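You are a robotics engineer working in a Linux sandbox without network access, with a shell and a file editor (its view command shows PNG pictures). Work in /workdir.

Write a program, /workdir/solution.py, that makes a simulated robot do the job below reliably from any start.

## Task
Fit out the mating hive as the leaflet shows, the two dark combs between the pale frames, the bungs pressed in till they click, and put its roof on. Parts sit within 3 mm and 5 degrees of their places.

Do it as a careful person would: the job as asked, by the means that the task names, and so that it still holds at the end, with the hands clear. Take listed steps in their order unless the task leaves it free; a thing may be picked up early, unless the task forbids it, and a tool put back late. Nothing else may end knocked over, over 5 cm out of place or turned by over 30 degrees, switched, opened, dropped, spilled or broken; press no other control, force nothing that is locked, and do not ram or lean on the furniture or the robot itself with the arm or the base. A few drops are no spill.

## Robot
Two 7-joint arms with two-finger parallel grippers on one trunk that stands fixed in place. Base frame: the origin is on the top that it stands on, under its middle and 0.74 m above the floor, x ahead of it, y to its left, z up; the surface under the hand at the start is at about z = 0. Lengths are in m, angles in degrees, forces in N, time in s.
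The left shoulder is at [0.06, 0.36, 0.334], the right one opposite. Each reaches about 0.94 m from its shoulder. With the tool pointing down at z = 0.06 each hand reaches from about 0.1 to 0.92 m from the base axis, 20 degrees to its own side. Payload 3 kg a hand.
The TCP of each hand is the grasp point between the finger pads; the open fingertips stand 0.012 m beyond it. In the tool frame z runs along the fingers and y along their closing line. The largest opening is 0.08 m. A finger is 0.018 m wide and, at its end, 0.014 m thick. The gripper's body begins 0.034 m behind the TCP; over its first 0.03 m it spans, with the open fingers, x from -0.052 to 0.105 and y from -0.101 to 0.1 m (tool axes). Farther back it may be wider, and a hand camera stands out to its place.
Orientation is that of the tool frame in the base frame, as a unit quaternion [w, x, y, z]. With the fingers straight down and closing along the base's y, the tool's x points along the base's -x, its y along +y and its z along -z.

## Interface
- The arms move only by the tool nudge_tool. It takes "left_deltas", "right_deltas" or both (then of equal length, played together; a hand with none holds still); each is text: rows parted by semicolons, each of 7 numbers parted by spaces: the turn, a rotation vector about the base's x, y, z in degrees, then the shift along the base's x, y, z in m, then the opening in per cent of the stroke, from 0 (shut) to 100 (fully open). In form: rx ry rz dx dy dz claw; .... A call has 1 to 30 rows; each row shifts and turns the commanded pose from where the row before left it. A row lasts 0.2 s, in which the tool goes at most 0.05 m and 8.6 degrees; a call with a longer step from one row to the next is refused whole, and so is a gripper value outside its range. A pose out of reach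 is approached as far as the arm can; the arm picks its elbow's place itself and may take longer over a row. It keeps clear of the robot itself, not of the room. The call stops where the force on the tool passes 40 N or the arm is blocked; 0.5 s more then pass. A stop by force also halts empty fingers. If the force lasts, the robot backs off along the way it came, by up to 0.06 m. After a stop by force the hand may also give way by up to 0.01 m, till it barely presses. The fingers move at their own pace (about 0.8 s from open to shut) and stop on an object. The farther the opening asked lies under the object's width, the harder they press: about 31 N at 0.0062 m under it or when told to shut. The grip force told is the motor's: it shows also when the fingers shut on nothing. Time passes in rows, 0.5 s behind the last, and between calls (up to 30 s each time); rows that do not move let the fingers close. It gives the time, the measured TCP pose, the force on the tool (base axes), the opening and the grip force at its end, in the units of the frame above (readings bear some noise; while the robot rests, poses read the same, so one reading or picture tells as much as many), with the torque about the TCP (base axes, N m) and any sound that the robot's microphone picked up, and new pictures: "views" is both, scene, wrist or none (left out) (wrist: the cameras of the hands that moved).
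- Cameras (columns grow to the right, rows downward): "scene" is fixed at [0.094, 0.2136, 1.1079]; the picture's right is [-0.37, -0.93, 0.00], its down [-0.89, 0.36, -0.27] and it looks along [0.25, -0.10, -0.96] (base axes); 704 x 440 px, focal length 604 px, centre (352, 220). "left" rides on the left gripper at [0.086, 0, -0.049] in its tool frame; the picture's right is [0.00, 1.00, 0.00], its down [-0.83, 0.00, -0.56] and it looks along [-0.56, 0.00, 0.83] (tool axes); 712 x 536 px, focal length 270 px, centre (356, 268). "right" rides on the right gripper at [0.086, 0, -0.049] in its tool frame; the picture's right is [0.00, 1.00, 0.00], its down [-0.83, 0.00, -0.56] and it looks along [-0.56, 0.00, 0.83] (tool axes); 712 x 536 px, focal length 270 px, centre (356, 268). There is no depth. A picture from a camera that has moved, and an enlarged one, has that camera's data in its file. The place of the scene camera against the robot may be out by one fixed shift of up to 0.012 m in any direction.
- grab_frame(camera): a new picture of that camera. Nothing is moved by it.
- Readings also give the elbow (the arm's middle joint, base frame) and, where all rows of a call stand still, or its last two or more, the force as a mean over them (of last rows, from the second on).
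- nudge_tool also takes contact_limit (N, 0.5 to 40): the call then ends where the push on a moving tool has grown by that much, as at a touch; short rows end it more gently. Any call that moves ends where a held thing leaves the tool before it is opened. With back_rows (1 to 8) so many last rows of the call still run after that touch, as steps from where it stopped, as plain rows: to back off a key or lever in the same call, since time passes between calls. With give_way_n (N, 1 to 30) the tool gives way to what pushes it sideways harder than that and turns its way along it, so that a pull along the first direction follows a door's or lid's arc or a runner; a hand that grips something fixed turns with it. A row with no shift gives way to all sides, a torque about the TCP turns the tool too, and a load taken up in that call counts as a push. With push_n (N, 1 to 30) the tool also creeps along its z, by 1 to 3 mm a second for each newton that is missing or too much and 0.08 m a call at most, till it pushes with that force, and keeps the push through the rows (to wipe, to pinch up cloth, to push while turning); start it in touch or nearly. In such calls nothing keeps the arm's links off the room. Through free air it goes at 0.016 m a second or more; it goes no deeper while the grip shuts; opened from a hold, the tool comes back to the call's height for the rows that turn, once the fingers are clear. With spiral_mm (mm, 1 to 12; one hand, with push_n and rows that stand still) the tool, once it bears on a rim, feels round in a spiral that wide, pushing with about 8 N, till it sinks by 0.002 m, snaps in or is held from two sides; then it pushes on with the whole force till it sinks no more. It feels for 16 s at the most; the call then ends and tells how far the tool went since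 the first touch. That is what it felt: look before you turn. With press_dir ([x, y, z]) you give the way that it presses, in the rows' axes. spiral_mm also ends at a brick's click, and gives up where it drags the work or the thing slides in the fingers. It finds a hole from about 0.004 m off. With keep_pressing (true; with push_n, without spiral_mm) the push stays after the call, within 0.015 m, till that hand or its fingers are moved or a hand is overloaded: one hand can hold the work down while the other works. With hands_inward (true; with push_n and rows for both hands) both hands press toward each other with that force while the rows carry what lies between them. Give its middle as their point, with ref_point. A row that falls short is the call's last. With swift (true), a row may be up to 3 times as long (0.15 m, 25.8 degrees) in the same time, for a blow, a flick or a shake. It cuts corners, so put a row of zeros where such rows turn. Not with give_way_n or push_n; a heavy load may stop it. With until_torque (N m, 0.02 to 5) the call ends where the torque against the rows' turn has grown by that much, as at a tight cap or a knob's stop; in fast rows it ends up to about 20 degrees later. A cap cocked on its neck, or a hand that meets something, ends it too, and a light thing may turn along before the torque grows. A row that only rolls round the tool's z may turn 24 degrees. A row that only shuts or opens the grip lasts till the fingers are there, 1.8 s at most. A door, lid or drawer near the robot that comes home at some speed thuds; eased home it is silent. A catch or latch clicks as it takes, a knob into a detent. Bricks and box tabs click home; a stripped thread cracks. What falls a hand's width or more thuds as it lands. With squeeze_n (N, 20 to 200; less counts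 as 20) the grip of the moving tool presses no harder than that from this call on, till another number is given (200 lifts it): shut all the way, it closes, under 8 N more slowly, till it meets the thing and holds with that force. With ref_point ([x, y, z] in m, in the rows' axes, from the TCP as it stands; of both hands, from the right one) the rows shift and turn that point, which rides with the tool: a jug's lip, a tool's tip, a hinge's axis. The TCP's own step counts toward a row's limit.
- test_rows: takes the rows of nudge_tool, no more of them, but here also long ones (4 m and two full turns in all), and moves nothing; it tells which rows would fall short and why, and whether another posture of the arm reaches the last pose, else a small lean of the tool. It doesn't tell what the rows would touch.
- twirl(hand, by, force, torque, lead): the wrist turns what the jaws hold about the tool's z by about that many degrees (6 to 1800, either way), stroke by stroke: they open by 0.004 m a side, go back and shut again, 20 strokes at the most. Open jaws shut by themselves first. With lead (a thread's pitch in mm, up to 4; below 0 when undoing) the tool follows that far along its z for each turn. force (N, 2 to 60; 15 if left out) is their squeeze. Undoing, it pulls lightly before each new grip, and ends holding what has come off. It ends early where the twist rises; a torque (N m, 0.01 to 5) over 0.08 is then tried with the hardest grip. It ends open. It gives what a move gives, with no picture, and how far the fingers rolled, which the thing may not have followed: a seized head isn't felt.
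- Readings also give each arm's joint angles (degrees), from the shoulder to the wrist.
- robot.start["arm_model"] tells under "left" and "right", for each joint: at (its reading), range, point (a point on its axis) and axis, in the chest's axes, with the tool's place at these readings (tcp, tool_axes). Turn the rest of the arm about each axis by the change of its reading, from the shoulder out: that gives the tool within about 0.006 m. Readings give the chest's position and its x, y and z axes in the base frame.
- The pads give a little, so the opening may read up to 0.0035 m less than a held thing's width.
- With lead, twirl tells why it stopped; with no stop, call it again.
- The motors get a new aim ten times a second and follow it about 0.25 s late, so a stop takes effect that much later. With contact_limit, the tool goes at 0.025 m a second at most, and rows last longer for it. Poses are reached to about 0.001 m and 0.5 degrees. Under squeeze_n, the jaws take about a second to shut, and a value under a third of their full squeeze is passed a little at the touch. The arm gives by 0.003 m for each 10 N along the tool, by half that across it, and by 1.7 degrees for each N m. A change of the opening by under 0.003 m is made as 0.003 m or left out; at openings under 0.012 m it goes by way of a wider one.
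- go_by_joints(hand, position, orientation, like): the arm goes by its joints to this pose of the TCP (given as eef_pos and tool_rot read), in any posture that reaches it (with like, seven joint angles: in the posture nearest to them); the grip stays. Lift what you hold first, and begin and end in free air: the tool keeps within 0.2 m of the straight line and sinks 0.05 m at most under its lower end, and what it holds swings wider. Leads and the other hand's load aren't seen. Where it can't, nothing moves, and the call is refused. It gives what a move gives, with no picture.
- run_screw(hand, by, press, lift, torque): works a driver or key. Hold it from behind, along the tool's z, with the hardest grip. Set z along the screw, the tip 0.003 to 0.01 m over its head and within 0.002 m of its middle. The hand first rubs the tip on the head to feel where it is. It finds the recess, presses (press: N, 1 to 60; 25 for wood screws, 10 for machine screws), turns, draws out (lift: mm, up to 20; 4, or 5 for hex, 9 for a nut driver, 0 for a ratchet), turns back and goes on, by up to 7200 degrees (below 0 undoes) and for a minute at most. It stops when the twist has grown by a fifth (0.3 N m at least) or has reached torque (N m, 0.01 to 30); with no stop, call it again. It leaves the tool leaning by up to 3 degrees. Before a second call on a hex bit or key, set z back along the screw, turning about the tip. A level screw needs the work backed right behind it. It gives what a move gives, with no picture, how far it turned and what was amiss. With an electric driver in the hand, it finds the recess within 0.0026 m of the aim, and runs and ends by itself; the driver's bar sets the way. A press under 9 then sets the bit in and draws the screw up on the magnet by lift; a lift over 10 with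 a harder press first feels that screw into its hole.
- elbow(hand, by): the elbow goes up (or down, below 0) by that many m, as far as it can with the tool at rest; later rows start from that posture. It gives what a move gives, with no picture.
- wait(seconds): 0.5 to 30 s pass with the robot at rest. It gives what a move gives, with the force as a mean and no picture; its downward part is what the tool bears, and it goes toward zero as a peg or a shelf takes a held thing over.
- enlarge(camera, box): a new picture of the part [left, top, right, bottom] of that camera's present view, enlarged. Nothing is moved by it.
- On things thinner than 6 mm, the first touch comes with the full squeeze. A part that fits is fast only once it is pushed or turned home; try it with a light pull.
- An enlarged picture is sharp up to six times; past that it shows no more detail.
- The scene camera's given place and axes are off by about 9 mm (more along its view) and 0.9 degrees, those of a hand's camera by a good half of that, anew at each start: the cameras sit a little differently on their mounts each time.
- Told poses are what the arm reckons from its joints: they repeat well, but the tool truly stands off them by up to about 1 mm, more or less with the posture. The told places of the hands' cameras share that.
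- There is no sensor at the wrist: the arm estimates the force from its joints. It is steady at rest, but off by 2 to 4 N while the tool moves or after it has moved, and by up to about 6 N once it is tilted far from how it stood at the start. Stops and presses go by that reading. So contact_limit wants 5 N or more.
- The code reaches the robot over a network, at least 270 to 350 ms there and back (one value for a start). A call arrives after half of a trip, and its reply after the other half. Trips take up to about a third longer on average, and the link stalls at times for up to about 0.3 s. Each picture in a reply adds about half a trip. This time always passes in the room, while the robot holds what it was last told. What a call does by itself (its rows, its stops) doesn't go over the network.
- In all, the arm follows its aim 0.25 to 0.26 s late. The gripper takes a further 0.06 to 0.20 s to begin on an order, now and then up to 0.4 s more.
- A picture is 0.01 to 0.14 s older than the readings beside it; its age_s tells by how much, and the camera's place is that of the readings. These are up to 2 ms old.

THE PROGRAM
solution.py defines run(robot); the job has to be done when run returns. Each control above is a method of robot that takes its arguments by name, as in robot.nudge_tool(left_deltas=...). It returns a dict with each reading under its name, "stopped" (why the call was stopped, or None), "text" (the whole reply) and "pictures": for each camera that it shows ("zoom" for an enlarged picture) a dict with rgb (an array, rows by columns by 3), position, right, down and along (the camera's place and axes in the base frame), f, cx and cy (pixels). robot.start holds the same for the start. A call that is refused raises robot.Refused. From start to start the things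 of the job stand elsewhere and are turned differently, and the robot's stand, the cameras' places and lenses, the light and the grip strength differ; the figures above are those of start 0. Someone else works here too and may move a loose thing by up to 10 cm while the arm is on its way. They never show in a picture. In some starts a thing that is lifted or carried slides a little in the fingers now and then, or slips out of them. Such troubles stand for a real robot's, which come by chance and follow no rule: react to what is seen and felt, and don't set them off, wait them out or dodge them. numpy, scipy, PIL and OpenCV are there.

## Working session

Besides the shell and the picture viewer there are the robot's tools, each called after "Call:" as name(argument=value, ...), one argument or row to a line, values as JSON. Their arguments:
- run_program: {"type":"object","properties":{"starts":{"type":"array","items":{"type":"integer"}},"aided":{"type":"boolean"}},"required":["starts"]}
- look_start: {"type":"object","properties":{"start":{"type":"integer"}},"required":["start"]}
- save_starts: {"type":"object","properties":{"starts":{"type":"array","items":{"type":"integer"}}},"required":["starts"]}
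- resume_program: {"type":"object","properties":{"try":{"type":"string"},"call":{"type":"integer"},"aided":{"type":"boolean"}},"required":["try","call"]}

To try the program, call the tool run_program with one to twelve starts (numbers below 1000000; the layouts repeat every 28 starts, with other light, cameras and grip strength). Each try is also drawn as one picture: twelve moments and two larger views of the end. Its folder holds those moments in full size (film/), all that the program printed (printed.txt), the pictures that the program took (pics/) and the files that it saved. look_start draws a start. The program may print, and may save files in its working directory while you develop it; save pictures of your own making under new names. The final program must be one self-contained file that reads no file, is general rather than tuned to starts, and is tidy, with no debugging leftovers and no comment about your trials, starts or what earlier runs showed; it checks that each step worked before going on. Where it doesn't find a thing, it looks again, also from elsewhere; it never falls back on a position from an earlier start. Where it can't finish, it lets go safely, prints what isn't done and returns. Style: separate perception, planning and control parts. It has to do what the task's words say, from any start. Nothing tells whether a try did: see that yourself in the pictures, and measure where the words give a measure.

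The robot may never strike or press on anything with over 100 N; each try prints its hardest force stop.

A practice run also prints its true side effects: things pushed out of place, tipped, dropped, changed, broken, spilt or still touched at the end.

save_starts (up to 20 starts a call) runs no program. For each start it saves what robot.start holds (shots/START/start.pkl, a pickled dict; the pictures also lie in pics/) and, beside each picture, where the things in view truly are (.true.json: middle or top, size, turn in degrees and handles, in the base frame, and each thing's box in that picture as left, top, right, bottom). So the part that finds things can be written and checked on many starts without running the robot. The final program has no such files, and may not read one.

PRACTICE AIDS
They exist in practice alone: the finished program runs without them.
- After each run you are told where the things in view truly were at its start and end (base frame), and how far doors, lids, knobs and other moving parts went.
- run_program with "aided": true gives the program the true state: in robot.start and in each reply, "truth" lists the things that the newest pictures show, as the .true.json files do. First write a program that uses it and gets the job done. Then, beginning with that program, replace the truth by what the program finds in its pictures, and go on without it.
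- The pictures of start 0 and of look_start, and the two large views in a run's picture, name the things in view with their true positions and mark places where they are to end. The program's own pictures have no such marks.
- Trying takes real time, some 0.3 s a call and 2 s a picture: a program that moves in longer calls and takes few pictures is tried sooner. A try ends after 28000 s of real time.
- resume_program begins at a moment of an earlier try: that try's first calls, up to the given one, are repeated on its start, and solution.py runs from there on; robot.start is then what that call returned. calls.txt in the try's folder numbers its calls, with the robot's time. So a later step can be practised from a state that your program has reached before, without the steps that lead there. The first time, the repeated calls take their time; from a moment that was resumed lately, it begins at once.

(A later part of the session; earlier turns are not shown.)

```bash
cd /workdir; cat src/e_arm.py src/f_planner.py | tail -c +29501; cat src/g_control.py
```

```text
s.clearance(tall, 0.1) / 0.04) + 12 * max(0.34 - outreach, 0)
                              + np.linalg.norm(spot[:3, 3] - near), spot))
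        return [spot for _, spot in sorted(spots, key=lambda entry: entry[0])]

    def relay(self, moved, part, limit):
        """A way to set a thing down on a free spot from which it can be fitted, and which frees a part; or None."""
        picks = self.with_picks(moved, self.openers(moved, moved.holds)) if moved.stands_alone else []
        tries = 3
        for spot in self.free_spots(moved.shape, moved.middle, [moved])[:30] if picks else ():
            plan = self.complete(moved, picks[:12], [spot, spot @ turn("z", 180)])
            with moved.imagined_at(spot):
                onward = plan and self.to_seat(moved)
            if onward and onward.cost < min(limit, self.EASY + 1.5):
                if moved is part or self.helps(part, moved, spot):
                    return plan
                tries -= 1
                if not tries:
                    break
        return None
# =====================================================================================
# Control
# =====================================================================================

class Link:
    """The robot's interface and its latest reply."""

    def __init__(self, robot):
        self.robot, self.reply = robot, robot.start
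        self.clicks = 0

    def call(self, control, **arguments):
        try:
            reply = getattr(self.robot, control)(**arguments)
        except self.robot.Refused as refusal:
            raise Trouble(f"{control} was refused: {refusal}") from None
        self.clicks += any(sound in str(reply.get("heard")) for sound in ("click", "snap"))
        self.reply = {**self.reply, **reply}
        return self.reply


class Hand:
    """One arm with its gripper and camera."""

    STROKE = 0.08

    def __init__(self, link, name):
        self.link, self.name = link, name
        self.arm = Arm(link.reply["arm_model"][name], np.array(link.reply["chest position"]))
        self.side = np.sign(self.arm.shoulder[1])
        self.camera, self.mount = Camera(), inverse(self.tool) @ camera_pose(link.reply["pictures"][name])
        self.aim, self.opening = self.tool, self.STROKE
        self.load = self.grasp = self.origin = None  # what it holds, how, and where that lay
        self.stroke = None  # the straight way that the tool is on

    def _reading(self, name):
        return np.array(self.link.reply[f"{self.name}_{name}"])

    @property
    def tool(self):
        pose = shift(*self._reading("eef_pos"))
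        pose[:3, :3] = Rotation.from_quat(np.roll(self._reading("tool_rot"), -1)).as_matrix()
        return pose

    @property
    def joints(self):
        return self._reading("joint angles")

    @property
    def width(self):
        return float(self._reading("grip_width"))

    @property
    def force(self):
        return self._reading("force")

    @property
    def body(self):
        """The hand and what it holds, in the tool frame."""
        held = [self.load.shape.boxes.at(inverse(self.grasp.tool))] if self.load else []
        return Boxes.join([hand_boxes(self.width)] + held)

    @property
    def load_pose(self):
        return self.tool @ inverse(self.grasp.tool)

    @property
    def holds_on(self):
        return abs(self.width - self.grasp.hold.width * MM + MM) < 4 * MM

    def go(self, posture, tool=None):
        """Go to a posture by the joints."""
        tool = self.arm.tool(posture) if tool is None else tool
        reply = self.link.call("go_by_joints", hand=self.name, position=tool[:3, 3].tolist(), like=posture.tolist(),
                               orientation=np.roll(Rotation.from_matrix(tool[:3, :3]).as_quat(), 1).tolist())
        arrived = not reply["stopped"] and gap(tool, self.tool)[0] < 0.01
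        self.aim = tool if arrived else self.tool
        self.check_load()
        if not arrived:
            raise Trouble(f"the {self.name} arm didn't arrive: {reply['stopped']}")

    def play(self, poses, **options):
        """Move through poses, one a row. Returns why it stopped early, or None."""
        for first in range(0, len(poses), 30):
            way = [self.aim] + poses[first:first + 30]
            rows = [(*rotation_between(a, b), *(b - a)[:3, 3], 100 * self.opening / self.STROKE)
                    for a, b in zip(way, way[1:])]
            text = "; ".join(" ".join(f"{value:.6f}" for value in row) for row in rows)
            reply = self.link.call("nudge_tool", **{f"{self.name}_deltas": text}, views="none", **options)
            self.aim = way[-1]
            if reply["stopped"] or "out of reach" in reply["text"]:
                fine = [pose for a, b in zip(way, way[1:]) for pose in line(a, b, step=0.25 * MM)]
                self.aim = min(fine, key=lambda pose: np.linalg.norm((pose - self.tool)[:3, 3]))
                return reply["stopped"] or "out of reach"
        return None

    def move(self, pose, step=0.03):
        """Move straight through free air."""
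        reason = self.play(line(self.aim, pose, step, angle=6.0))
        self.check_load()
        if reason:
            raise Trouble(f"the {self.name} hand was stopped: {reason}")
        if gap(self.aim, self.tool)[0] > 1.5 * MM:
            self.aim = self.tool

    def feel(self, poses, force=6.0, step=0.004):
        """Move slowly through poses. Returns whether a touch ended the move."""
        way = [self.aim] + poses
        reason = self.play([pose for a, b in zip(way, way[1:]) for pose in line(a, b, step, 2.0)], contact_limit=force)
        self.check_load()
        if reason == "out of reach":
            raise Trouble(f"the {self.name} hand can't reach its aim")
        return reason is not None

    def trimmed(self, pose):
        """The aim that brings the tool to a pose, given how far it now lags its aim."""
        aim = pose.copy()
        aim[:3, :3] = self.aim[:3, :3] @ self.tool[:3, :3].T @ pose[:3, :3]
        return shift(*(self.aim - self.tool)[:3, 3]) @ aim

    def set_opening(self, opening):
        self.opening = float(np.clip(opening, 0.0, self.STROKE))
        self.play([self.aim])

    def grip(self, thing, grasp):
        self.set_opening(0.0)
        self.grasp = grasp
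        if not self.holds_on:
            self.set_opening(grasp.opening)
            raise Trouble(f"the {self.name} hand missed the {thing.name}")
        self.load, self.origin, thing.pose = thing, thing.pose, None

    def let_go(self, spare=None):
        self.set_opening(self.grasp.opening if spare is None else self.grasp.hold.width * MM + spare)
        self.load = None

    def check_load(self):
        if self.load and not self.holds_on:
            thing = self.load
            self.let_go()
            raise Trouble(f"the {thing.name} slipped out of the {self.name} hand")

    def look(self, other):
        """A picture by this hand's camera."""
        picture = self.link.call("grab_frame", camera=self.name)["pictures"][self.name]
        return View(picture, self.camera, self._screens(other))

    def _screens(self, other):
        """The parts of the robot that can be in this camera's way."""
        own = Boxes.join([finger_boxes(self.width).grown(MM), Boxes.of([(-33, 26, -105, 105, -125, -34)])]).at(self.tool)
        centres = np.vstack([self.arm.spheres(self.joints)[Arm.TRUNK], other.arm.spheres(other.joints)])
        radii = np.r_[Arm.RADII[Arm.TRUNK], Arm.RADII]
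        links = Boxes(centres, np.tile(np.eye(3), (len(radii), 1, 1)), np.outer(radii, np.ones(3)))
        return Boxes.join([own, links, hand_boxes(other.width).at(other.tool), Scene.POST, Scene.FEET])
```

```bash
cd /workdir; cat src/h_job.py
```

```text
class Job:
    """Carries out the leaflet's steps and checks each of them."""

    # Where to aim (mm from the measured seat) after each time that a part has caught on an edge.
    OFFSETS = ((0, 0), (0, 0.8), (0, -0.8), (1, 0), (-1, 0), (0, 1.6), (0, -1.6), (2, 0), (-2, 0), (0, 0))

    def __init__(self, robot):
        self.link, self.scene = Link(robot), Scene()
        self.hands = [Hand(self.link, name) for name in HANDS]
        self.planner, self.watch = Planner(self.scene, self.hands), Watch(self.scene)
        self.attempts = []  # hands and contacts of the strokes begun in the present move

    # ----- getting about

    def travel(self, hand, posture, tool=None):
        if tool is not None or np.abs(hand.joints - posture).max() > 5:
            *vias, last = self.planner.route(hand, posture)
            for via in vias:
                hand.go(via)
            hand.go(last, tool)

    def make_way(self, hand, rest=None):
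        """Send the other arm to its rest."""
        other = self.planner.other(hand)
        rest = self.planner.rest(other) if rest is None else rest
        try:
            self.travel(other, rest)
        except Trouble:
            self.travel(hand, self.planner.rest(hand))
            self.travel(other, rest)

    def approach(self, hand, stroke):
        self.attempts.append((hand, stroke.contact))
        self.make_way(hand, stroke.rest)
        self.travel(hand, stroke.path[-1], stroke.entry)
        hand.stroke = stroke

    def withdraw(self, hand):
        """Leave the present stroke the way the tool came, gently at first."""
        if hand.stroke:
            stroke, hand.stroke = hand.stroke, None
            way = unit((stroke.entry - stroke.contact)[:3, 3])
            length = way @ (stroke.entry - hand.aim)[:3, 3]
            hand.move(shift(*way * min(length, 0.03)) @ hand.aim, step=0.008)
            hand.move(shift(*way * (way @ (stroke.entry - hand.aim)[:3, 3])) @ hand.aim)

    # ----- looking

    def look(self, hand):
        return hand.look(self.planner.other(hand))

    def look_at(self, hand, target, yaws=range(0, 360, 45), pitches=(0,), distances=(0.45,)):
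        """A list with a picture of a point, empty if the arm can't get there."""
        try:
            self.travel(hand, *self.planner.viewpoint(hand, target, yaws, pitches, distances))
        except Trouble:
            return []
        return [self.look(hand)]

    def survey(self):
        """Find the hive, align both cameras on it, and find all other things."""
        views = []
        for x, y in ((0.34, 0.33), (0.45, 0.2), (0.4, 0.45)):
            for hand in self.hands:
                views += self.look_at(hand, (x, y * hand.side, 0), (0,), distances=(0.58,))
            self.watch.first_sight_of_hive(views[-2:])
            if self.scene.hive.pose is not None:
                break
        else:
            raise Trouble("the hive is nowhere to be seen")
        for hand in self.hands:
            self.make_way(hand)
            middle = apply(self.scene.hive.pose, [0, 0, 0.08])
            toward = heading(middle - hand.arm.shoulder)
            for swing, pitches in ((-70, (15, 25, 5)), (0, (30, 40, 20)), (70, (20, 10, 30))):
                yaws = toward + swing * hand.side + np.array([0, -20, 20])
                views += self.look_at(hand, middle, yaws, pitches, (0.34, 0.42, 0.5))
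            views += self.look_at(hand, middle + [0.22, 0.15 * hand.side, -0.08])
            own = [view for view in views if view.camera is hand.camera]
            self.scene.hive.pose = calibrate(hand.camera, own, self.scene.hive.pose)
        for thing in self.missing():
            self.watch.find(thing, views)

    def missing(self):
        return [thing for thing in self.scene.things
                if thing.pose is None and thing not in [hand.load for hand in self.hands]]

    def look_for_missing(self):
        """Look at the table from more places until every thing is found."""
        views = []
        for x, y in ((0.15, 0.2), (0.15, -0.2), (-0.05, 0.35), (-0.05, -0.35), (0.2, 0.45), (0.2, -0.45), (0.25, 0)):
            if not self.missing():
                return
            target = shift(x, y)[:3, 3] + self.scene.centre
            hand = min(self.hands, key=lambda hand: np.linalg.norm(hand.arm.shoulder - target) + bool(hand.load))
            self.make_way(hand)
            views += self.look_at(hand, target, pitches=(0, 15), distances=(0.45, 0.55))
            for thing in self.missing() if views else ():
                self.watch.find(thing, views)

    def close_in(self, hand, thing, offset):
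        """Bring the tool down to just over its place on a thing, watching for changes on the way."""
        planned = thing.pose
        for height in (None, 0.045):
            if height:
                hand.move(raised(thing.pose @ offset, height))
            view = self.look(hand)
            seen = self.watch.follow(thing, view)
            others = self.watch.notice_changes(view, [thing]) if not height else []
            if others or not seen or not close(planned, thing.pose, 0.008, 6):
                raise Trouble(f"the {(others or [thing])[0].name} is not where it was")
        return thing.pose @ offset

    def measure_load(self, hand, view):
        pose = self.watch.free_pose(hand.load.shape, hand.load_pose, view, hand.tool, Watch.HELD)
        if pose is None:
            raise Trouble(f"the {hand.load.name} can't be made out in the {hand.name} hand")
        hand.grasp = replace(hand.grasp, tool=inverse(pose) @ hand.tool)

    # ----- moving things

    def take(self, thing, plan):
        hand = plan.hand
        hand.set_opening(plan.grasp.opening)
        self.approach(hand, plan.pick)
        contact = self.close_in(hand, thing, plan.grasp.tool)
        if hand.feel([hand.trimmed(raised(contact, 0.035)), hand.trimmed(contact)]):
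            if gap(hand.tool, contact)[0] > 3 * MM:
                raise Trouble(f"the {hand.name} hand met something on the way to the {thing.name}")
            hand.move(raised(hand.tool, 0.5 * MM))
        hand.grip(thing, replace(plan.grasp, tool=inverse(thing.pose) @ hand.tool))
        self.withdraw(hand)

    def hand_over(self, plan):
        giver, taker, meeting = plan.hand, self.planner.other(plan.hand), plan.meeting
        thing = giver.load
        taker.set_opening(meeting.grasp.opening)
        self.make_way(giver)
        self.travel(giver, meeting.arrive.rest, meeting.leave.contact)
        self.measure_load(giver, self.look(giver))
        self.travel(taker, meeting.arrive.path[-1], meeting.arrive.entry)
        taker.stroke, pose = meeting.arrive, giver.load_pose
        for standoff in (0.06, 0.03):
            taker.move(pose @ meeting.grasp.tool @ shift(z=-standoff))
            frame = upright_frame(thing.shape, pose)
            pose = self.watch.free_pose(thing.shape, pose, self.look(taker), frame, [(2, 2, 2, 1, 1, 1), Watch.LOOSE[0]])
            if pose is None:
                raise Trouble(f"the {taker.name} hand can't make out the {thing.name}")
        contact = taker.trimmed(pose @ meeting.grasp.tool)
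        if taker.feel([contact @ shift(z=-0.025), contact]):
            raise Trouble(f"the {taker.name} hand met something on the way to the {thing.name}")
        taker.grip(thing, replace(meeting.grasp, tool=inverse(pose) @ taker.tool))
        giver.stroke, taker.stroke = meeting.leave, None
        giver.let_go()
        self.withdraw(giver)
        return taker

    def set_down(self, hand, stroke, target):
        """Stand the held thing on the table."""
        thing = hand.load
        self.approach(hand, stroke)
        self.measure_load(hand, self.look(hand))
        goal = target @ hand.grasp.tool
        hand.move(raised(goal, (stroke.entry - stroke.contact)[2, 3]))
        hand.feel([raised(goal, 0.015)], step=0.01) or hand.feel([raised(goal, -3 * MM)], step=0.002)
        thing.pose = hand.load_pose
        hand.let_go()
        self.withdraw(hand)
        self.watch.follow(thing, self.look(hand))

    def slide(self, thing, plan):
        hand, start = plan.hand, thing.pose
        hand.set_opening(0.06)
        self.approach(hand, plan.stroke)
        contact = self.close_in(hand, thing, inverse(start) @ plan.stroke.contact)
        hand.set_opening(0.0)
        touched = hand.feel([raised(contact, 0.01)]) or hand.feel([raised(contact, -6 * MM)], 5.0, 0.002)
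        if not touched or gap(hand.tool, contact)[0] > 6 * MM:
            raise Trouble(f"the {hand.name} hand didn't land on the {thing.name}")
        way = [hand.aim] * 3 + line(hand.aim, plan.motion @ hand.aim, 0.004, 2.0)
        reason = hand.play(way, push_n=10 if thing.shape is ROOF else 6)
        thing.pose = hand.tool @ inverse(contact) @ thing.pose
        hand.move(raised(hand.aim, 0.02))
        self.withdraw(hand)
        hand.set_opening(0.06)
        if not self.watch.follow(thing, self.look(hand)) or reason:
            raise Trouble(f"sliding the {thing.name} didn't work")

    # ----- fitting

    def seat_in_view(self, part, seat, view, screens):
        """Where a view shows a seat, which is given by the scene; a bung's is in the crown board."""
        base = self.scene.crown if part.shape is BUNG else self.scene.hive
        pose = self.watch.steady_pose(base, view, screens)
        if pose is None:
            self.watch.notice_changes(view)
            raise Trouble(f"the {base.name} isn't seen where it was")
        nominal = self.scene.hive.pose @ base.seat if part.shape is BUNG else base.pose
        return min((pose @ turn("z", angle) @ inverse(nominal) @ seat for angle in (0, 180)),
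                   key=lambda option: gap(option, seat)[0] + gap(option, seat)[1])

    def preview_seat(self, part, plan):
        """Measure a seat with the empty hand, for a part that will hide it."""
        plan.hand.set_opening(Hand.STROKE)
        self.approach(plan.hand, plan.place)
        plan.hand.stroke = None
        return self.seat_in_view(part, plan.target, self.look(plan.hand), Boxes.of([]))

    def line_up(self, hand, seat, measured):
        """The aim that puts the held part on its seat, from a new picture."""
        part, view = hand.load, self.look(hand)
        self.measure_load(hand, view)
        if measured is None:
            measured = self.seat_in_view(part, seat, view, part.shape.bulk.at(hand.load_pose))
        return hand.trimmed(measured @ hand.grasp.tool)

    def insert(self, hand, stroke, seat, measured):
        """Lower the held part onto its seat, lining it up before each narrow place and after each snag."""
        part, stops = hand.load, [stop * MM for stop in hand.load.stops]
        self.approach(hand, stroke)
        goal = shift(*-part.standoff * MM * seat[:3, 0]) @ self.line_up(hand, seat, measured)
        hand.move(raised(goal, max((hand.aim - goal)[2, 3], stops[0])))
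        hand.move(raised(goal, stops[0]), step=0.015)
        height, snags, offset = stops[0], list(self.OFFSETS), np.eye(4)
        while snags:
            goal, drop = offset @ self.line_up(hand, seat, measured), release_height(part, hand.grasp)
            onward = max([stop for stop in stops if stop < height] + [drop or -2 * MM])
            first = max(height - 0.022, onward)
            touched = (hand.feel([raised(goal, height), raised(goal, first)], 8.0, 0.002)
                       or first > onward and hand.feel([raised(goal, onward)], 8.0))
            left = (hand.tool - goal)[2, 3]
            if left < drop + 4.3 * MM and (touched or onward not in stops):
                return
            height = onward
            if touched or onward not in stops:
                height = min(stop for stop in stops + [max(left + 0.006, stops[0])] if stop > left)
                offset = shift(*seat[:3, :2] @ snags.pop(0) * MM)
            hand.move(raised(hand.aim, height - (hand.aim - goal)[2, 3]), step=0.008)
        raise Trouble(f"the {part.name} doesn't go in")

    def press_home(self, hand, clicks):
        """Push down, harder each time, until a new click is heard. Returns whether it is."""
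        for force in (24.0, 38.0):
            if self.link.clicks == clicks:
                hand.feel([raised(hand.tool, -(5 + 0.35 * force) * MM)], force, 1.5 * MM)
        return self.link.clicks > clicks

    def press_with_fingertips(self, hand, bung, clicks):
        """Press on a bung that stands in its hole."""
        top = apply(bung.pose, bung.shape.middle * 2)
        hand.move(shift(*top - hand.aim[:3, 3] + [0, 0, 0.03]) @ hand.aim)
        hand.set_opening(0.0)
        hand.feel([raised(hand.aim, -0.022)])
        if not self.press_home(hand, clicks):
            raise Trouble(f"the {bung.name} doesn't click")

    def shake_down(self, hand, seat):
        """Nudge a frame to and fro between the opened fingers, in case it has landed beside its notches."""
        ways = [shift(*seat[:3, 1] * across * MM) @ hand.aim for across in (-1.5, 1.5, -2.3, 2.3, 0)]
        hand.play([pose for pose in ways for _ in range(2)])

    def sits_right(self, hand, part, seat, measured):
        """Measure a part that has been let go, and compare that with its seat."""
        view = self.look(hand)
        seat = self.seat_in_view(part, seat, view, Boxes.of([])) if part.shape is not ROOF else measured
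        pose = self.watch.free_pose(part.shape, part.pose, view, upright_frame(part.shape, part.pose),
                                    [(1.5, 1.5, 1.5, 1, 1, 1), *Watch.LOOSE], [part])
        if pose is None:
            return None
        part.pose, middle = pose, shift(*part.shape.middle)
        return close(pose @ middle, seat @ middle, 3 * MM, 5)

    def fit(self, part, plan):
        measured = self.preview_seat(part, plan) if part.shape in (CROWN, ROOF) else None
        if plan.pick:
            self.take(part, plan)
        hand, clicks = self.hand_over(plan) if plan.meeting else plan.hand, self.link.clicks
        self.insert(hand, plan.place, plan.target, measured)
        pressed = part.shape is not BUNG or self.press_home(hand, clicks)
        drop = release_height(part, hand.grasp)
        part.pose = raised(hand.load_pose, -drop)
        hand.let_go(2.5 * MM)
        if drop:
            self.shake_down(hand, plan.target)
        if not pressed:
            self.press_with_fingertips(hand, part, clicks)
        self.withdraw(hand)
        hand.set_opening(Hand.STROKE)
        verdict = self.sits_right(hand, part, plan.target, measured)
        if not verdict:
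            self.travel(hand, *self.planner.viewpoint(hand, part.middle, range(0, 360, 45), (0, 15), (0.28, 0.35)))
            verdict = self.sits_right(hand, part, plan.target, measured)
        if not verdict:
            part.pose = None if verdict is None else part.pose
            raise Trouble(f"the {part.name} doesn't sit right")
        part.pose = self.scene.hive.pose @ part.seat
        self.scene.fitted.append(part)

    # ----- the job

    def put_back(self, hand):
        """Set the held thing down where it lay; the gate, once it hangs by its knob, is laid on a free spot."""
        spots = [hand.origin]
        if hand.origin is None:
            spots = [spot @ turn("z", yaw) @ shift(-0.04, 0, 2 * MM) @ turn("y", 60) for yaw in (0, 180)
                     for spot in self.planner.free_spots(CROWN, hand.tool[:3, 3])[:10]]
        stroke, target = self.planner.place(hand, hand.load, hand.grasp, spots)
        if stroke is None:
            raise DeadEnd(f"there is no way to put the {hand.load.name} back")
        self.set_down(hand, stroke, target)

    def advance(self, part, keep_hold):
        """Make the next move toward fitting a part."""
        for hand in self.hands:
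            self.withdraw(hand)
        for hand in self.hands:
            if hand.load and (hand.load is not part or part.shape in (CROWN, ROOF) or not keep_hold):
                self.put_back(hand)
        self.look_for_missing()
        if part in self.missing():
            raise DeadEnd(f"the {part.name} isn't found")
        thing, plan = self.planner.next_move(part)
        if isinstance(plan, Slide):
            self.slide(thing, plan)
        elif plan.final:
            self.fit(part, plan)
        else:
            self.take(thing, plan)
            self.set_down(plan.hand, plan.place, plan.target)

    def do_step(self, part):
        """Fit one part, planning anew after each trouble and looking for the part anew after a dead end."""
        tries_in_hand, dead_ends, self.planner.failures = 0, 0, []
        for _ in range(14):
            if part in self.scene.fitted or dead_ends == 3:
                break
            tries_in_hand = tries_in_hand + 1 if any(hand.load for hand in self.hands) else 0
            self.attempts = []
            try:
                self.advance(part, keep_hold=tries_in_hand <= 3)
            except DeadEnd as trouble:
                print(f"{part.name}: {trouble}")
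                part.pose, tries_in_hand, dead_ends = None, 3, dead_ends + 1
            except Trouble as trouble:
                print(f"{part.name}: {trouble}")
                self.planner.failures += self.attempts[-1:]
        if part not in self.scene.fitted:
            raise Trouble(f"the {part.name} could not be fitted")

    def stand_clear(self):
        """Empty both hands and take them to their rests."""
        for action, hand in itertools.product((self.withdraw, self.put_back, self.make_way), self.hands):
            try:
                if action != self.put_back or hand.load:
                    action(hand)
            except Trouble as trouble:
                print(f"{hand.name} hand: {trouble}")

    def run(self):
        try:
            self.survey()
            for part in self.scene.parts:
                self.do_step(part)
        except Trouble as trouble:
            print(f"Stopped: {trouble}.")
        if self.scene.centre is not None:
            self.stand_clear()
        undone = [part.name for part in self.scene.parts if part not in self.scene.fitted]
        print(f"Not done: {', '.join(undone)}." if undone else "The hive is fitted out.")


def run(robot):
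    Job(robot).run()
```

```bash
cd /workdir; cat src/c_vision.py src/d_detect.py | head -c 29900
```

```text
# =====================================================================================
# Perception
# =====================================================================================

# Mean and spread of each material's colour: log red / green, log blue / green and log
# brightness, all taken against the table's colour. Metal has a second, brown tone where it mirrors the room.
COLOURS = {
    "yellow": ((0.42, -0.85, -0.25), (0.06, 0.2, 0.35)),
    "liner": ((0.38, -0.25, -0.3), (0.07, 0.17, 0.4)),
    "pale": ((0.26, -0.05, 0.1), (0.04, 0.07, 0.45)),
    "pine": ((0.33, -0.06, 0.15), (0.03, 0.04, 0.25)),
    "cork": ((0.39, -0.19, -0.2), (0.045, 0.055, 0.35)),
    "brown": ((0.45, -0.22, -0.8), (0.08, 0.15, 0.45)),
    "red": ((0.85, 0.0, -0.3), (0.14, 0.06, 0.45)),
    "blue": ((-0.22, 0.55, -0.4), (0.15, 0.11, 0.45)),
    "white": ((0.145, 0.14, 0.2), (0.028, 0.035, 0.45)),
    "metal": ((0.14, 0.17, 0.1), (0.03, 0.045, 0.45), (0.24, 0.0, -0.3), (0.045, 0.085, 0.2)),
    "paper": ((0.17, 0.14, 0.35), (0.028, 0.035, 0.3)),
}


def sample(image, pixels):
    """Bilinear values at pixel places of any array shape."""
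    flat = pixels.reshape(-1, 2).astype(np.float32)
    rows = np.resize(flat, (len(flat) // 1024 + 1, 1024, 2))
    values = cv2.remap(image, rows, None, cv2.INTER_LINEAR, borderMode=cv2.BORDER_REPLICATE)
    return values.reshape((-1,) + image.shape[2:])[:len(flat)].reshape(pixels.shape[:-1] + image.shape[2:])


def log_colours(rgb):
    logs = np.log(rgb + 4.0)
    return np.stack([logs[..., 0] - logs[..., 1], logs[..., 2] - logs[..., 1], np.log(rgb.mean(-1) + 4.0)], axis=-1)


def camera_pose(picture):
    pose = shift(*picture["position"])
    axes = np.stack([picture["right"], picture["down"], picture["along"]], axis=1)
    pose[:3, :3] = Rotation.from_matrix(axes).as_matrix()
    return pose


class Camera:
    """What is learnt about one hand's camera: its offset on the mount and its colour cast."""

    def __init__(self):
        self.offset = np.zeros(6)
        self.table_colour = None


class View:
    """One picture with its camera's place."""

    def __init__(self, picture, camera, screens):
        self.camera, self.screens = camera, screens
        self.image = cv2.GaussianBlur(picture["rgb"].astype(np.float32), (0, 0), 0.7)
        self.size = np.array(self.image.shape[1::-1])
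        self.focal = picture["f"]
        self.centre = np.array([picture["cx"], picture["cy"]]) - 0.5
        self.told = camera_pose(picture)
        self.colours = log_colours(self.image)
        self.colours -= self._table_colour()
        self.maps = {}

    def _table_colour(self):
        colours = self.colours[::4, ::4].reshape(-1, 3)
        if self.camera.table_colour is None:
            red, blue = colours[:, 0], colours[:, 1]
            greenness = -(red + blue) * (np.abs(red - blue) < 0.35) * (red < 0.05)
            self.camera.table_colour = np.median(colours[greenness >= np.percentile(greenness, 80)], axis=0)
        table = colours[np.linalg.norm((colours - self.camera.table_colour)[:, :2], axis=1) < 0.06]
        if len(table) > 0.08 * len(colours):
            self.camera.table_colour = np.median(table, axis=0)
        return self.camera.table_colour

    @property
    def pose(self):
        return self.told @ from_twist(self.camera.offset)

    @property
    def eye(self):
        return self.pose[:3, 3]

    def project(self, points, pose=None):
        local = apply(inverse(self.pose if pose is None else pose), points)
        return local[..., :2] / np.maximum(local[..., 2:], 1e-3) * self.focal + self.centre

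    def within(self, pixels, margin=3):
        return ((pixels > margin) & (pixels < self.size - 1 - margin)).all(-1)

    def depth_gauge(self, screens):
        """A function that tells how far points lie before the screens and the robot; below 0 they are hidden."""
        grid = np.stack(np.meshgrid(*(np.arange(0, size + 3, 3) for size in self.size)), axis=-1)
        rays = unit(np.dstack([(grid - self.centre) / self.focal, np.ones(grid.shape[:2])]) @ self.pose[:3, :3].T)
        ranges = Boxes.join([screens, self.screens]).ranges(self.eye, rays.reshape(-1, 3)).reshape(grid.shape[:2])

        def gauge(points, pixels):
            index = np.rint(np.clip(pixels, 0, self.size - 1) / 3).astype(int)
            lead = ranges[index[..., 1], index[..., 0]] - np.linalg.norm(points - self.eye, axis=-1)
            return np.where(self.within(pixels), lead, -1.0)
        return gauge

    def likeness(self, material):
        """A map from 0 to 1 of how well each pixel suits a material."""
        if material not in self.maps:
            tones = np.array(COLOURS[material], np.float32).reshape(-1, 2, 3)
            squares = np.min([(((self.colours - mean) / deviation) ** 2).sum(-1) for mean, deviation in tones], axis=0)
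            self.maps[material] = (1 / (1 + (squares / 7) ** 3)).astype(np.float32)
        return self.maps[material]

    def suits(self, pixels, materials):
        """The likeness at pixels; the first axis runs along the materials."""
        result = np.zeros(pixels.shape[:-1], np.float32)
        for material in set(materials):
            result[materials == material] = sample(self.likeness(material), pixels[materials == material])
        return result


@dataclass
class Traces:
    """A model's visible edge points in one view, and the picture's edge strength across each."""
    view: View
    points: np.ndarray
    pixels: np.ndarray
    normals: np.ndarray
    slopes: np.ndarray
    strength: np.ndarray
    gradient: np.ndarray
    reach: int

    STEP = 0.5

    def peaks(self, expected, window):
        """For each point the offset of the best edge near the expected offset, and its strength."""
        offsets = np.arange(-self.reach, self.reach + 1) * self.STEP
        g = self.gradient
        summit = np.zeros(g.shape, bool)
        summit[:, 1:-1] = (g[:, 1:-1] > g[:, :-2]) & (g[:, 1:-1] >= g[:, 2:])
        merit = summit * self.strength * np.exp(-0.5 * ((offsets - expected[:, None]) / window) ** 2)
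        rows, best = np.arange(len(g)), np.clip(merit.argmax(1), 1, g.shape[1] - 2)
        before, here, after = g[rows, best - 1], g[rows, best], g[rows, best + 1]
        refined = np.clip(0.5 * (before - after) / np.minimum(before - 2 * here + after, -1e-6), -1, 1)
        return offsets[best] + refined * self.STEP, (summit * self.strength)[rows, best]


def trace(view, shape, pose, screens, reach):
    """Read the picture across the shape's visible edges, reach m to either side."""
    points, tangents, one, two, materials, creases = shape.edges
    rotation, eye = pose[:3, :3], view.eye
    world, one, two = apply(pose, points), one @ rotation.T, two @ rotation.T
    sight = unit(eye - world)
    facing = np.stack([(one * sight).sum(1), (two * sight).sum(1)], axis=1)
    outline = (facing > 0).sum(1) == 1
    keep = np.where(creases, facing.max(1) > 0.03, outline) & view.within(view.project(world))
    keep &= np.abs((tangents @ rotation.T * sight).sum(1)) < 0.985
    blockers = Boxes.join([shape.screens.at(pose), view.screens, screens])
    keep[keep] = ~blockers.hide(eye, (world + (one + two) * 0.3 * MM + sight * 1.5 * MM)[keep])
    if keep.sum() < 6:
        return None
    world, outward = world[keep], (one + two)[keep]
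    pixels = view.project(world)
    along = unit(view.project(world + tangents[keep] @ rotation.T * 1e-4) - pixels)
    normals = along[:, ::-1] * [-1, 1]
    flat = np.abs((one * two).sum(1))[keep] > 0.999
    outward = np.where(flat[:, None], unit(two - one)[keep], outward)
    normals *= np.sign(((view.project(world + outward * 1e-4) - pixels) * normals).sum(1, keepdims=True) + 1e-12)
    slopes = np.stack([((view.project(world + 1e-4 * d) - pixels) * normals).sum(1) / 1e-4 for d in np.eye(3)], axis=1)
    count = int(np.clip(reach * np.median(np.linalg.norm(slopes, axis=1)), 4, 70) / Traces.STEP)
    across = pixels[:, None] + np.arange(-count - 2, count + 3)[:, None] * Traces.STEP * normals[:, None]
    profile = np.mean([sample(view.image, across + side * along[:, None]) for side in (-2.0, 0.0, 2.0)], axis=0)
    gradient = np.linalg.norm(profile[:, 4:] - profile[:, :-4], axis=2)
    inside = view.suits(across[:, 2:-2] - 2.0 * normals[:, None], materials[keep])
    strength = gradient ** 2 / (gradient ** 2 + 14.0 ** 2) * (0.5 + 0.5 * inside) * view.within(across[:, 2:-2], 1)
    return Traces(view, points[keep], pixels, normals, slopes, strength, gradient, count)


@dataclass
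class Fit:
    pose: np.ndarray
    support: float = 0.0
    count: int = 0
    matches: list = field(default_factory=list)
    colour: float = 0.0

    @property
    def quality(self):
        return self.support * self.colour * self.count / (self.count + 8)

    @property
    def clear(self):
        return self.count >= 20 and self.support > 0.55

    @property
    def sure(self):
        return self.support > 0.65 and self.quality > 0.33

    @property
    def sharp(self):
        """Whether the edges alone settle it, whatever colour a shiny face mirrors."""
        return self.support > 0.8 and self.count >= 30

    def rank(self):
        """Of rival poses for one shape, the one that explains more edges is the better."""
        return self.sure, (self.support - 0.5) * self.count * self.colour


def search_twist(traces, jacobians, sigma):
    """The twist within about two sigma that lays the model's edges on the strongest picture edges."""
    random = np.random.default_rng(0)
    best, width = np.zeros(6), 1.0
    for _ in range(5):
        trials = best + width * sigma * random.standard_normal((500, 6))
        trials[0] = best
        scores = -0.01 * ((trials / sigma) ** 2).sum(1) * sum(len(j) for j in jacobians) / 6
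        for t, jacobian in zip(traces, jacobians):
            blur = max(0.5, 0.15 * width * np.median(np.linalg.norm(jacobian * sigma, axis=1)) / t.STEP)
            strength = cv2.GaussianBlur(t.strength, (2 * int(3 * blur) + 1, 1), blur)
            index = np.clip(np.rint(trials @ jacobian.T / t.STEP).astype(int) + t.reach, 0, 2 * t.reach)
            scores += strength[np.arange(len(strength)), index].sum(1)
        best, width = trials[scores.argmax()], width * 0.5
    return best


def fit_edges(shape, pose, views, screens, frame, sigma, search=True):
    """Refine a pose. It may shift along and turn about the axes of frame by sigma (mm and degrees)."""
    sigma = np.maximum(np.r_[np.array(sigma[:3]) * MM, np.radians(sigma[3:])], 1e-6)
    radius = np.linalg.norm(apply(pose, shape.boxes.corners()) - frame[:3, 3], axis=1).max()
    reach = 2.5 * (sigma[:3].max() + 0.6 * radius * sigma[3:].max())
    total, result = np.zeros(6), Fit(pose)
    for stage in range(0 if search else 1, 3):
        moved = frame @ from_twist(total) @ inverse(frame) @ pose
        traces = [t for t in (trace(v, shape, moved, screens, 3 * MM if stage else reach) for v in views) if t]
        if not traces:
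            return Fit(moved)
        levers = [apply(moved, t.points) - apply(frame, total[:3]) for t in traces]
        jacobians = [np.hstack([t.slopes @ frame[:3, :3], np.cross(lever, t.slopes) @ frame[:3, :3]])
                     for t, lever in zip(traces, levers)]
        twist = np.zeros(6) if stage else search_twist(traces, jacobians, sigma)
        jacobian = np.vstack(jacobians)
        for window in (2.5, 1.5, 1.0):
            peaks = [t.peaks(j @ twist, window) for t, j in zip(traces, jacobians)]
            offsets, strength = (np.concatenate(column) for column in zip(*peaks))
            for _ in range(3):
                weight = strength / (1 + ((offsets - jacobian @ twist) / (0.6 * window)) ** 2) ** 2 / 2.0
                information = jacobian.T @ (jacobian * weight[:, None]) + np.diag(sigma ** -2.0)
                twist = np.linalg.solve(information, jacobian.T @ (weight * offsets) - total / sigma ** 2)
        total = total + twist
        found = (np.abs(offsets - jacobian @ twist) < 1.3) * np.minimum(strength / 0.35, 1)
        matches = [(t.view, t.points, t.pixels + offset[:, None] * t.normals, t.normals, power)
                   for t, (offset, power) in zip(traces, peaks)]
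        result = Fit(frame @ from_twist(total) @ inverse(frame) @ pose, found.mean(), len(found), matches)
    return result


def upright_frame(shape, pose):
    return shift(*apply(pose, shape.middle))


def adjust(fits, hive_pose):
    """The camera's offset and the hive's pose on the table that explain the edges matched in several views."""
    scales = np.r_[[5 * MM] * 3, [0.01] * 3, 0.05, 0.05, 0.7 * MM, 0.1, np.tile([0.5 * MM] * 3 + [0.0015] * 3, len(fits))]

    def unpack(values):
        values = values * scales
        pose = shift(*hive_pose[:2, 3]) @ from_twist(np.r_[values[6:9], 0, 0, values[9]])
        return values[:6], pose @ turn("z", heading(hive_pose[:, 0])), values[10:].reshape(-1, 6)

    def residuals(values):
        offset, pose, arm_errors = unpack(values)
        rows = [values]
        for fit, arm_error in zip(fits, arm_errors):
            for view, points, pixels, normals, strength in fit.matches:
                inliers = np.abs(((view.project(apply(fit.pose, points)) - pixels) * normals).sum(1)) < 1.0
                seen = view.project(apply(pose, points), view.told @ from_twist(arm_error) @ from_twist(offset))
                rows.append(((seen - pixels) * normals).sum(1) * inliers * np.sqrt(strength))
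        return np.concatenate(rows)

    return unpack(least_squares(residuals, np.zeros(len(scales)), method="lm").x)[:2]


def calibrate(camera, views, hive_pose):
    """Find a camera's offset on its mount, and the hive's pose, from several views of the hive."""
    hive_pose = shift(*hive_pose[:2, 3]) @ turn("z", heading(hive_pose[:, 0]))
    for heights, sigma in (((-9, 0, 9), (7, 7, 4, 0.6, 0.6, 1)), ((-4, 0, 4), (4, 4, 3, 0.4, 0.4, 0.6)),
                           ((0,), (1.5, 1.5, 1.5, 0.3, 0.3, 0.3))):
        firsts = [raised(hive_pose, height * MM) for height in heights]
        fits = [max((fit_edges(HIVE, pose, [view], Boxes.of([]), upright_frame(HIVE, pose), sigma) for pose in firsts),
                    key=lambda fit: fit.support) for view in views]
        least = max(0.45, sorted(fit.support for fit in fits)[-3:][0] - 0.12)
        fits = [fit for fit in fits if fit.support > least]
        if len(fits) < 3:
            raise Trouble("the hive's edges are not clear enough to align the camera")
        camera.offset, hive_pose = adjust(fits, hive_pose)
    return hive_pose


class Search:
    """Looks for one shape in some views, by its colours first and then by its edges."""

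    def __init__(self, shape, views, screens):
        self.shape, self.views, self.screens = shape, views, screens
        self.gauges = [view.depth_gauge(screens) for view in views]

    def colour_scores(self, poses):
        """For each pose, how well the shape's colours are there and its main colour is not all round it."""
        rest, (around, one, two) = self.shape.resting(poses[0]), self.shape.surround
        kinds = np.r_[rest.materials, [""] * len(around)]
        materials = np.where(kinds == "", self.shape.material, kinds)
        rotations, places = poses[:, :3, :3], poses[:, None, :3, 3]
        world = np.vstack([rest.points, around]) @ rotations.transpose(0, 2, 1) + places
        sums, counts = np.zeros((2,) + world.shape[:2])
        for view, gauge in zip(self.views, self.gauges):
            eyes, pixels = (view.eye - places) @ rotations, view.project(world)
            facing = (unit(eyes - rest.points) * rest.normals).sum(2) > 0.15
            outline = (((eyes - around) * one).sum(2) > 0) != (((eyes - around) * two).sum(2) > 0)
            likeness, lead = view.suits(pixels.transpose(1, 0, 2), materials).T, gauge(world, pixels)
            explained = lead < np.where(kinds == "", 1.0, 0.02)
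            weights = np.hstack([facing, outline]) * (lead > 0) * (1 - likeness * explained)
            sums += weights * np.abs(likeness - (kinds == ""))
            counts += weights
        means = {kind: (sums[:, kinds == kind].sum(1) + 1.5) / (counts[:, kinds == kind].sum(1) + 4.0)
                 for kind in set(kinds)}
        return means.pop("") * np.mean(list(means.values()), axis=0)

    def _seeds(self, rest, low, high, step):
        """Poses on a grid, wherever there is room and the views show the colour of the shape's middle."""
        mark = apply(rest.pose, rest.mark)
        spots = np.dstack(np.meshgrid(*(np.arange(a, b, step) for a, b in zip(low, high)), mark[2]))
        votes, voters = np.zeros((2,) + spots.shape[:2])
        for view, gauge in zip(self.views, self.gauges):
            pixels = view.project(spots)
            seen = gauge(spots, pixels) > 0.02
            votes += seen * cv2.dilate(sample(view.likeness(rest.mark_material), pixels) * seen, np.ones((3, 3)))
            voters += seen
        spots = spots[votes > 0.5 * np.maximum(voters, 1)]
        spots = spots[~self.screens.hide(np.array([0, 0, 100.0]), spots * [1, 1, 0] + [0, 0, 0.03])]
        turns = [turn("z", yaw) @ shift(*-mark) @ rest.pose for yaw in range(0, 360 // self.shape.symmetry, 15)]
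        poses = np.tile(turns, (len(spots), 1, 1))
        poses[:, :3, 3] += np.repeat(spots, len(turns), axis=0)
        return poses

    def _climb(self, pose, step):
        """The pose near a seed whose colours suit best, and its score."""
        random, middle = np.random.default_rng(0), apply(pose, self.shape.middle)
        for width in (1.0, 0.6, 0.3):
            twists = width * random.standard_normal((50, 3)) * (step, step, np.radians(7))
            twists[0] = 0
            moves = np.tile(np.eye(4), (len(twists), 1, 1))
            moves[:, :3, :3], moves[:, :2, 3] = about("z", twists[:, 2]), twists[:, :2]
            poses = shift(*middle) @ moves @ shift(*-middle) @ pose
            scores = self.colour_scores(poses)
            pose = poses[scores.argmax()]
        return pose, scores.max()

    def _peaks(self, poses, scores, count):
        """The best of some poses that lie well apart from each other and not inside another thing."""
        ends = np.array(self.shape.extent) @ poses[:, :3, :3].transpose(0, 2, 1) + poses[:, None, :3, 3]
        radius = max(0.02, 0.15 * np.linalg.norm(np.ptp(self.shape.extent, axis=0)))
        left, peaks = np.array(scores), []
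        while len(peaks) < count and left.max() > max(0.2, 0.6 * scores[peaks].max(initial=0)):
            index = left.argmax()
            free = self.shape.bulk.at(poses[index]).clearance(self.screens) > -15 * MM
            left[np.linalg.norm(ends - ends[index], axis=2).max(1) < (radius if free else radius / 2)] = 0
            peaks += [index] * int(free)
        return peaks

    def settle(self, pose, sigma):
        """Fit the edges from a pose and rate the result by edges and colours."""
        fit = fit_edges(self.shape, pose, self.views, self.screens, upright_frame(self.shape, pose), sigma)
        if self.screens.distance(apply(fit.pose, [self.shape.middle]))[0] > 0:
            fit.colour = self.colour_scores(fit.pose[None])[0]
        return fit

    def best(self, low, high, sigma):
        """The best fit of the shape, lying as it can, with its middle in a rectangle of the table."""
        step = np.clip(np.median(np.ptp(self.shape.extent, axis=0)) / 12, 7 * MM, 20 * MM)
        leads, best = [], Fit(np.eye(4))
        for seeds in filter(len, (self._seeds(rest, low, high, step) for rest in self.shape.rests)):
            scores = np.concatenate([self.colour_scores(seeds[i:i + 1000]) for i in range(0, len(seeds), 1000)])
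            leads += [self._climb(seeds[index], step) for index in self._peaks(seeds, scores, 8)]
        for index in self._peaks(*columns(leads), 6) if leads else ():
            pose, score = leads[index]
            for wider in (1, 2.5) if score > 0.7 * best.colour * best.sure else ():
                fit = self.settle(pose, np.array(sigma) * [wider, wider, 1, 1, 1, wider])
                best = max(best, fit, key=Fit.rank)
                if fit.support > 0.8 or best.support > 0.8:
                    break
        return best


class Watch:
    """Keeps the scene in step with what the pictures show."""

    # How far a pose may be off, in mm along and degrees about x, y and z.
    LYING = (3, 3, 1, 0.3, 0.3, 2)
    STANDING = (3, 3, 3, 1.5, 1.5, 2)
    STEADY = (1.5, 1.5, 1, 0.15, 0.15, 0.3)
    HELD = ((2, 0.5, 2, 0.6, 3, 0.6), (8, 0.7, 8, 1, 12, 1))
    LOOSE = ((4, 4, 4, 3, 3, 3), (8, 8, 8, 8, 8, 8))

    def __init__(self, scene):
        self.scene = scene

    def _search(self, thing, views):
        return Search(thing.shape, views, self.scene.screens([thing]))

    def first_sight_of_hive(self, views):
        """Find the hive before the cameras are aligned, when each view has to stand alone."""
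        fits = [self._search(self.scene.hive, [view]).best((0.15, -0.6), (0.7, 0.6), (6, 6, 3, 0.5, 0.5, 3))
                for view in views]
        best = max(fits, key=lambda fit: fit.quality)
        if best.clear and best.quality > 0.2:
            self.scene.hive.pose, self.scene.centre = best.pose, best.pose[:3, 3] * [1, 1, 0]

    def find(self, thing, views, near=None):
        """Search for a thing all over the table, or near a point. Its pose is None if it isn't seen."""
        low, high = self.scene.work_area() if near is None else (near[:2] - 0.14, near[:2] + 0.14)
        fit = self._search(thing, views).best(low, high, self.LYING)
        self.scene.set_pose(thing, fit.pose if fit.sure else None)
        return fit.sure

    def follow(self, thing, view):
        """Measure a thing anew, searching round its place if it may have left. Returns whether it is seen."""
        search, middle = self._search(thing, [view]), thing.middle[:2]
        fit = search.settle(thing.pose, self.STANDING if thing.pose[2, 3] > 5 * MM else self.LYING)
        seen = fit.sharp or fit.sure or fit.support > 0.7 and fit.count >= 60
        if not fit.sharp:
            rival = search.best(middle - 0.14, middle + 0.14, self.LYING)
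            if rival.sure and (not seen or rival.support > fit.support + 0.1):
                fit, seen = rival, True
        self.scene.set_pose(thing, fit.pose if seen else None)
        return seen

    def notice_changes(self, view, skip=()):
        """Search anew for the things that are in plain view but not at their places. Returns those."""
        gone = []
        for thing in self.scene.known(list(skip) + self.scene.fitted):
            fit = self._search(thing, [view]).settle(thing.pose, self.LYING)
            if fit.count > 0.15 * len(thing.shape.edges[0]) and fit.support < 0.45 and fit.colour < 0.45:
                gone.append(thing)
        for thing in gone:
            self.find(thing, [view], thing.middle)
        return gone

    def steady_pose(self, thing, view, screens):
        """The pose of a thing that stands still as this view shows it, or None."""
        screens = Boxes.join([screens, self.scene.screens([thing])])
        fit = fit_edges(thing.shape, thing.pose, [view], screens, upright_frame(thing.shape, thing.pose), self.STEADY)
        return fit.pose if fit.clear else None

    def free_pose(self, shape, pose, view, frame, sigmas, skip=()):
        """The pose of a thing in a hand or in the hive, tried with growing freedom, or None."""
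        best = Fit(pose)
        for sigma in sigmas:
            fit = fit_edges(shape, pose, [view], self.scene.screens(skip), frame, sigma)
            best = fit if fit.support > best.support + 0.05 else best
            if best.support > 0.8:
                break
        return best.pose if best.clear else None
```

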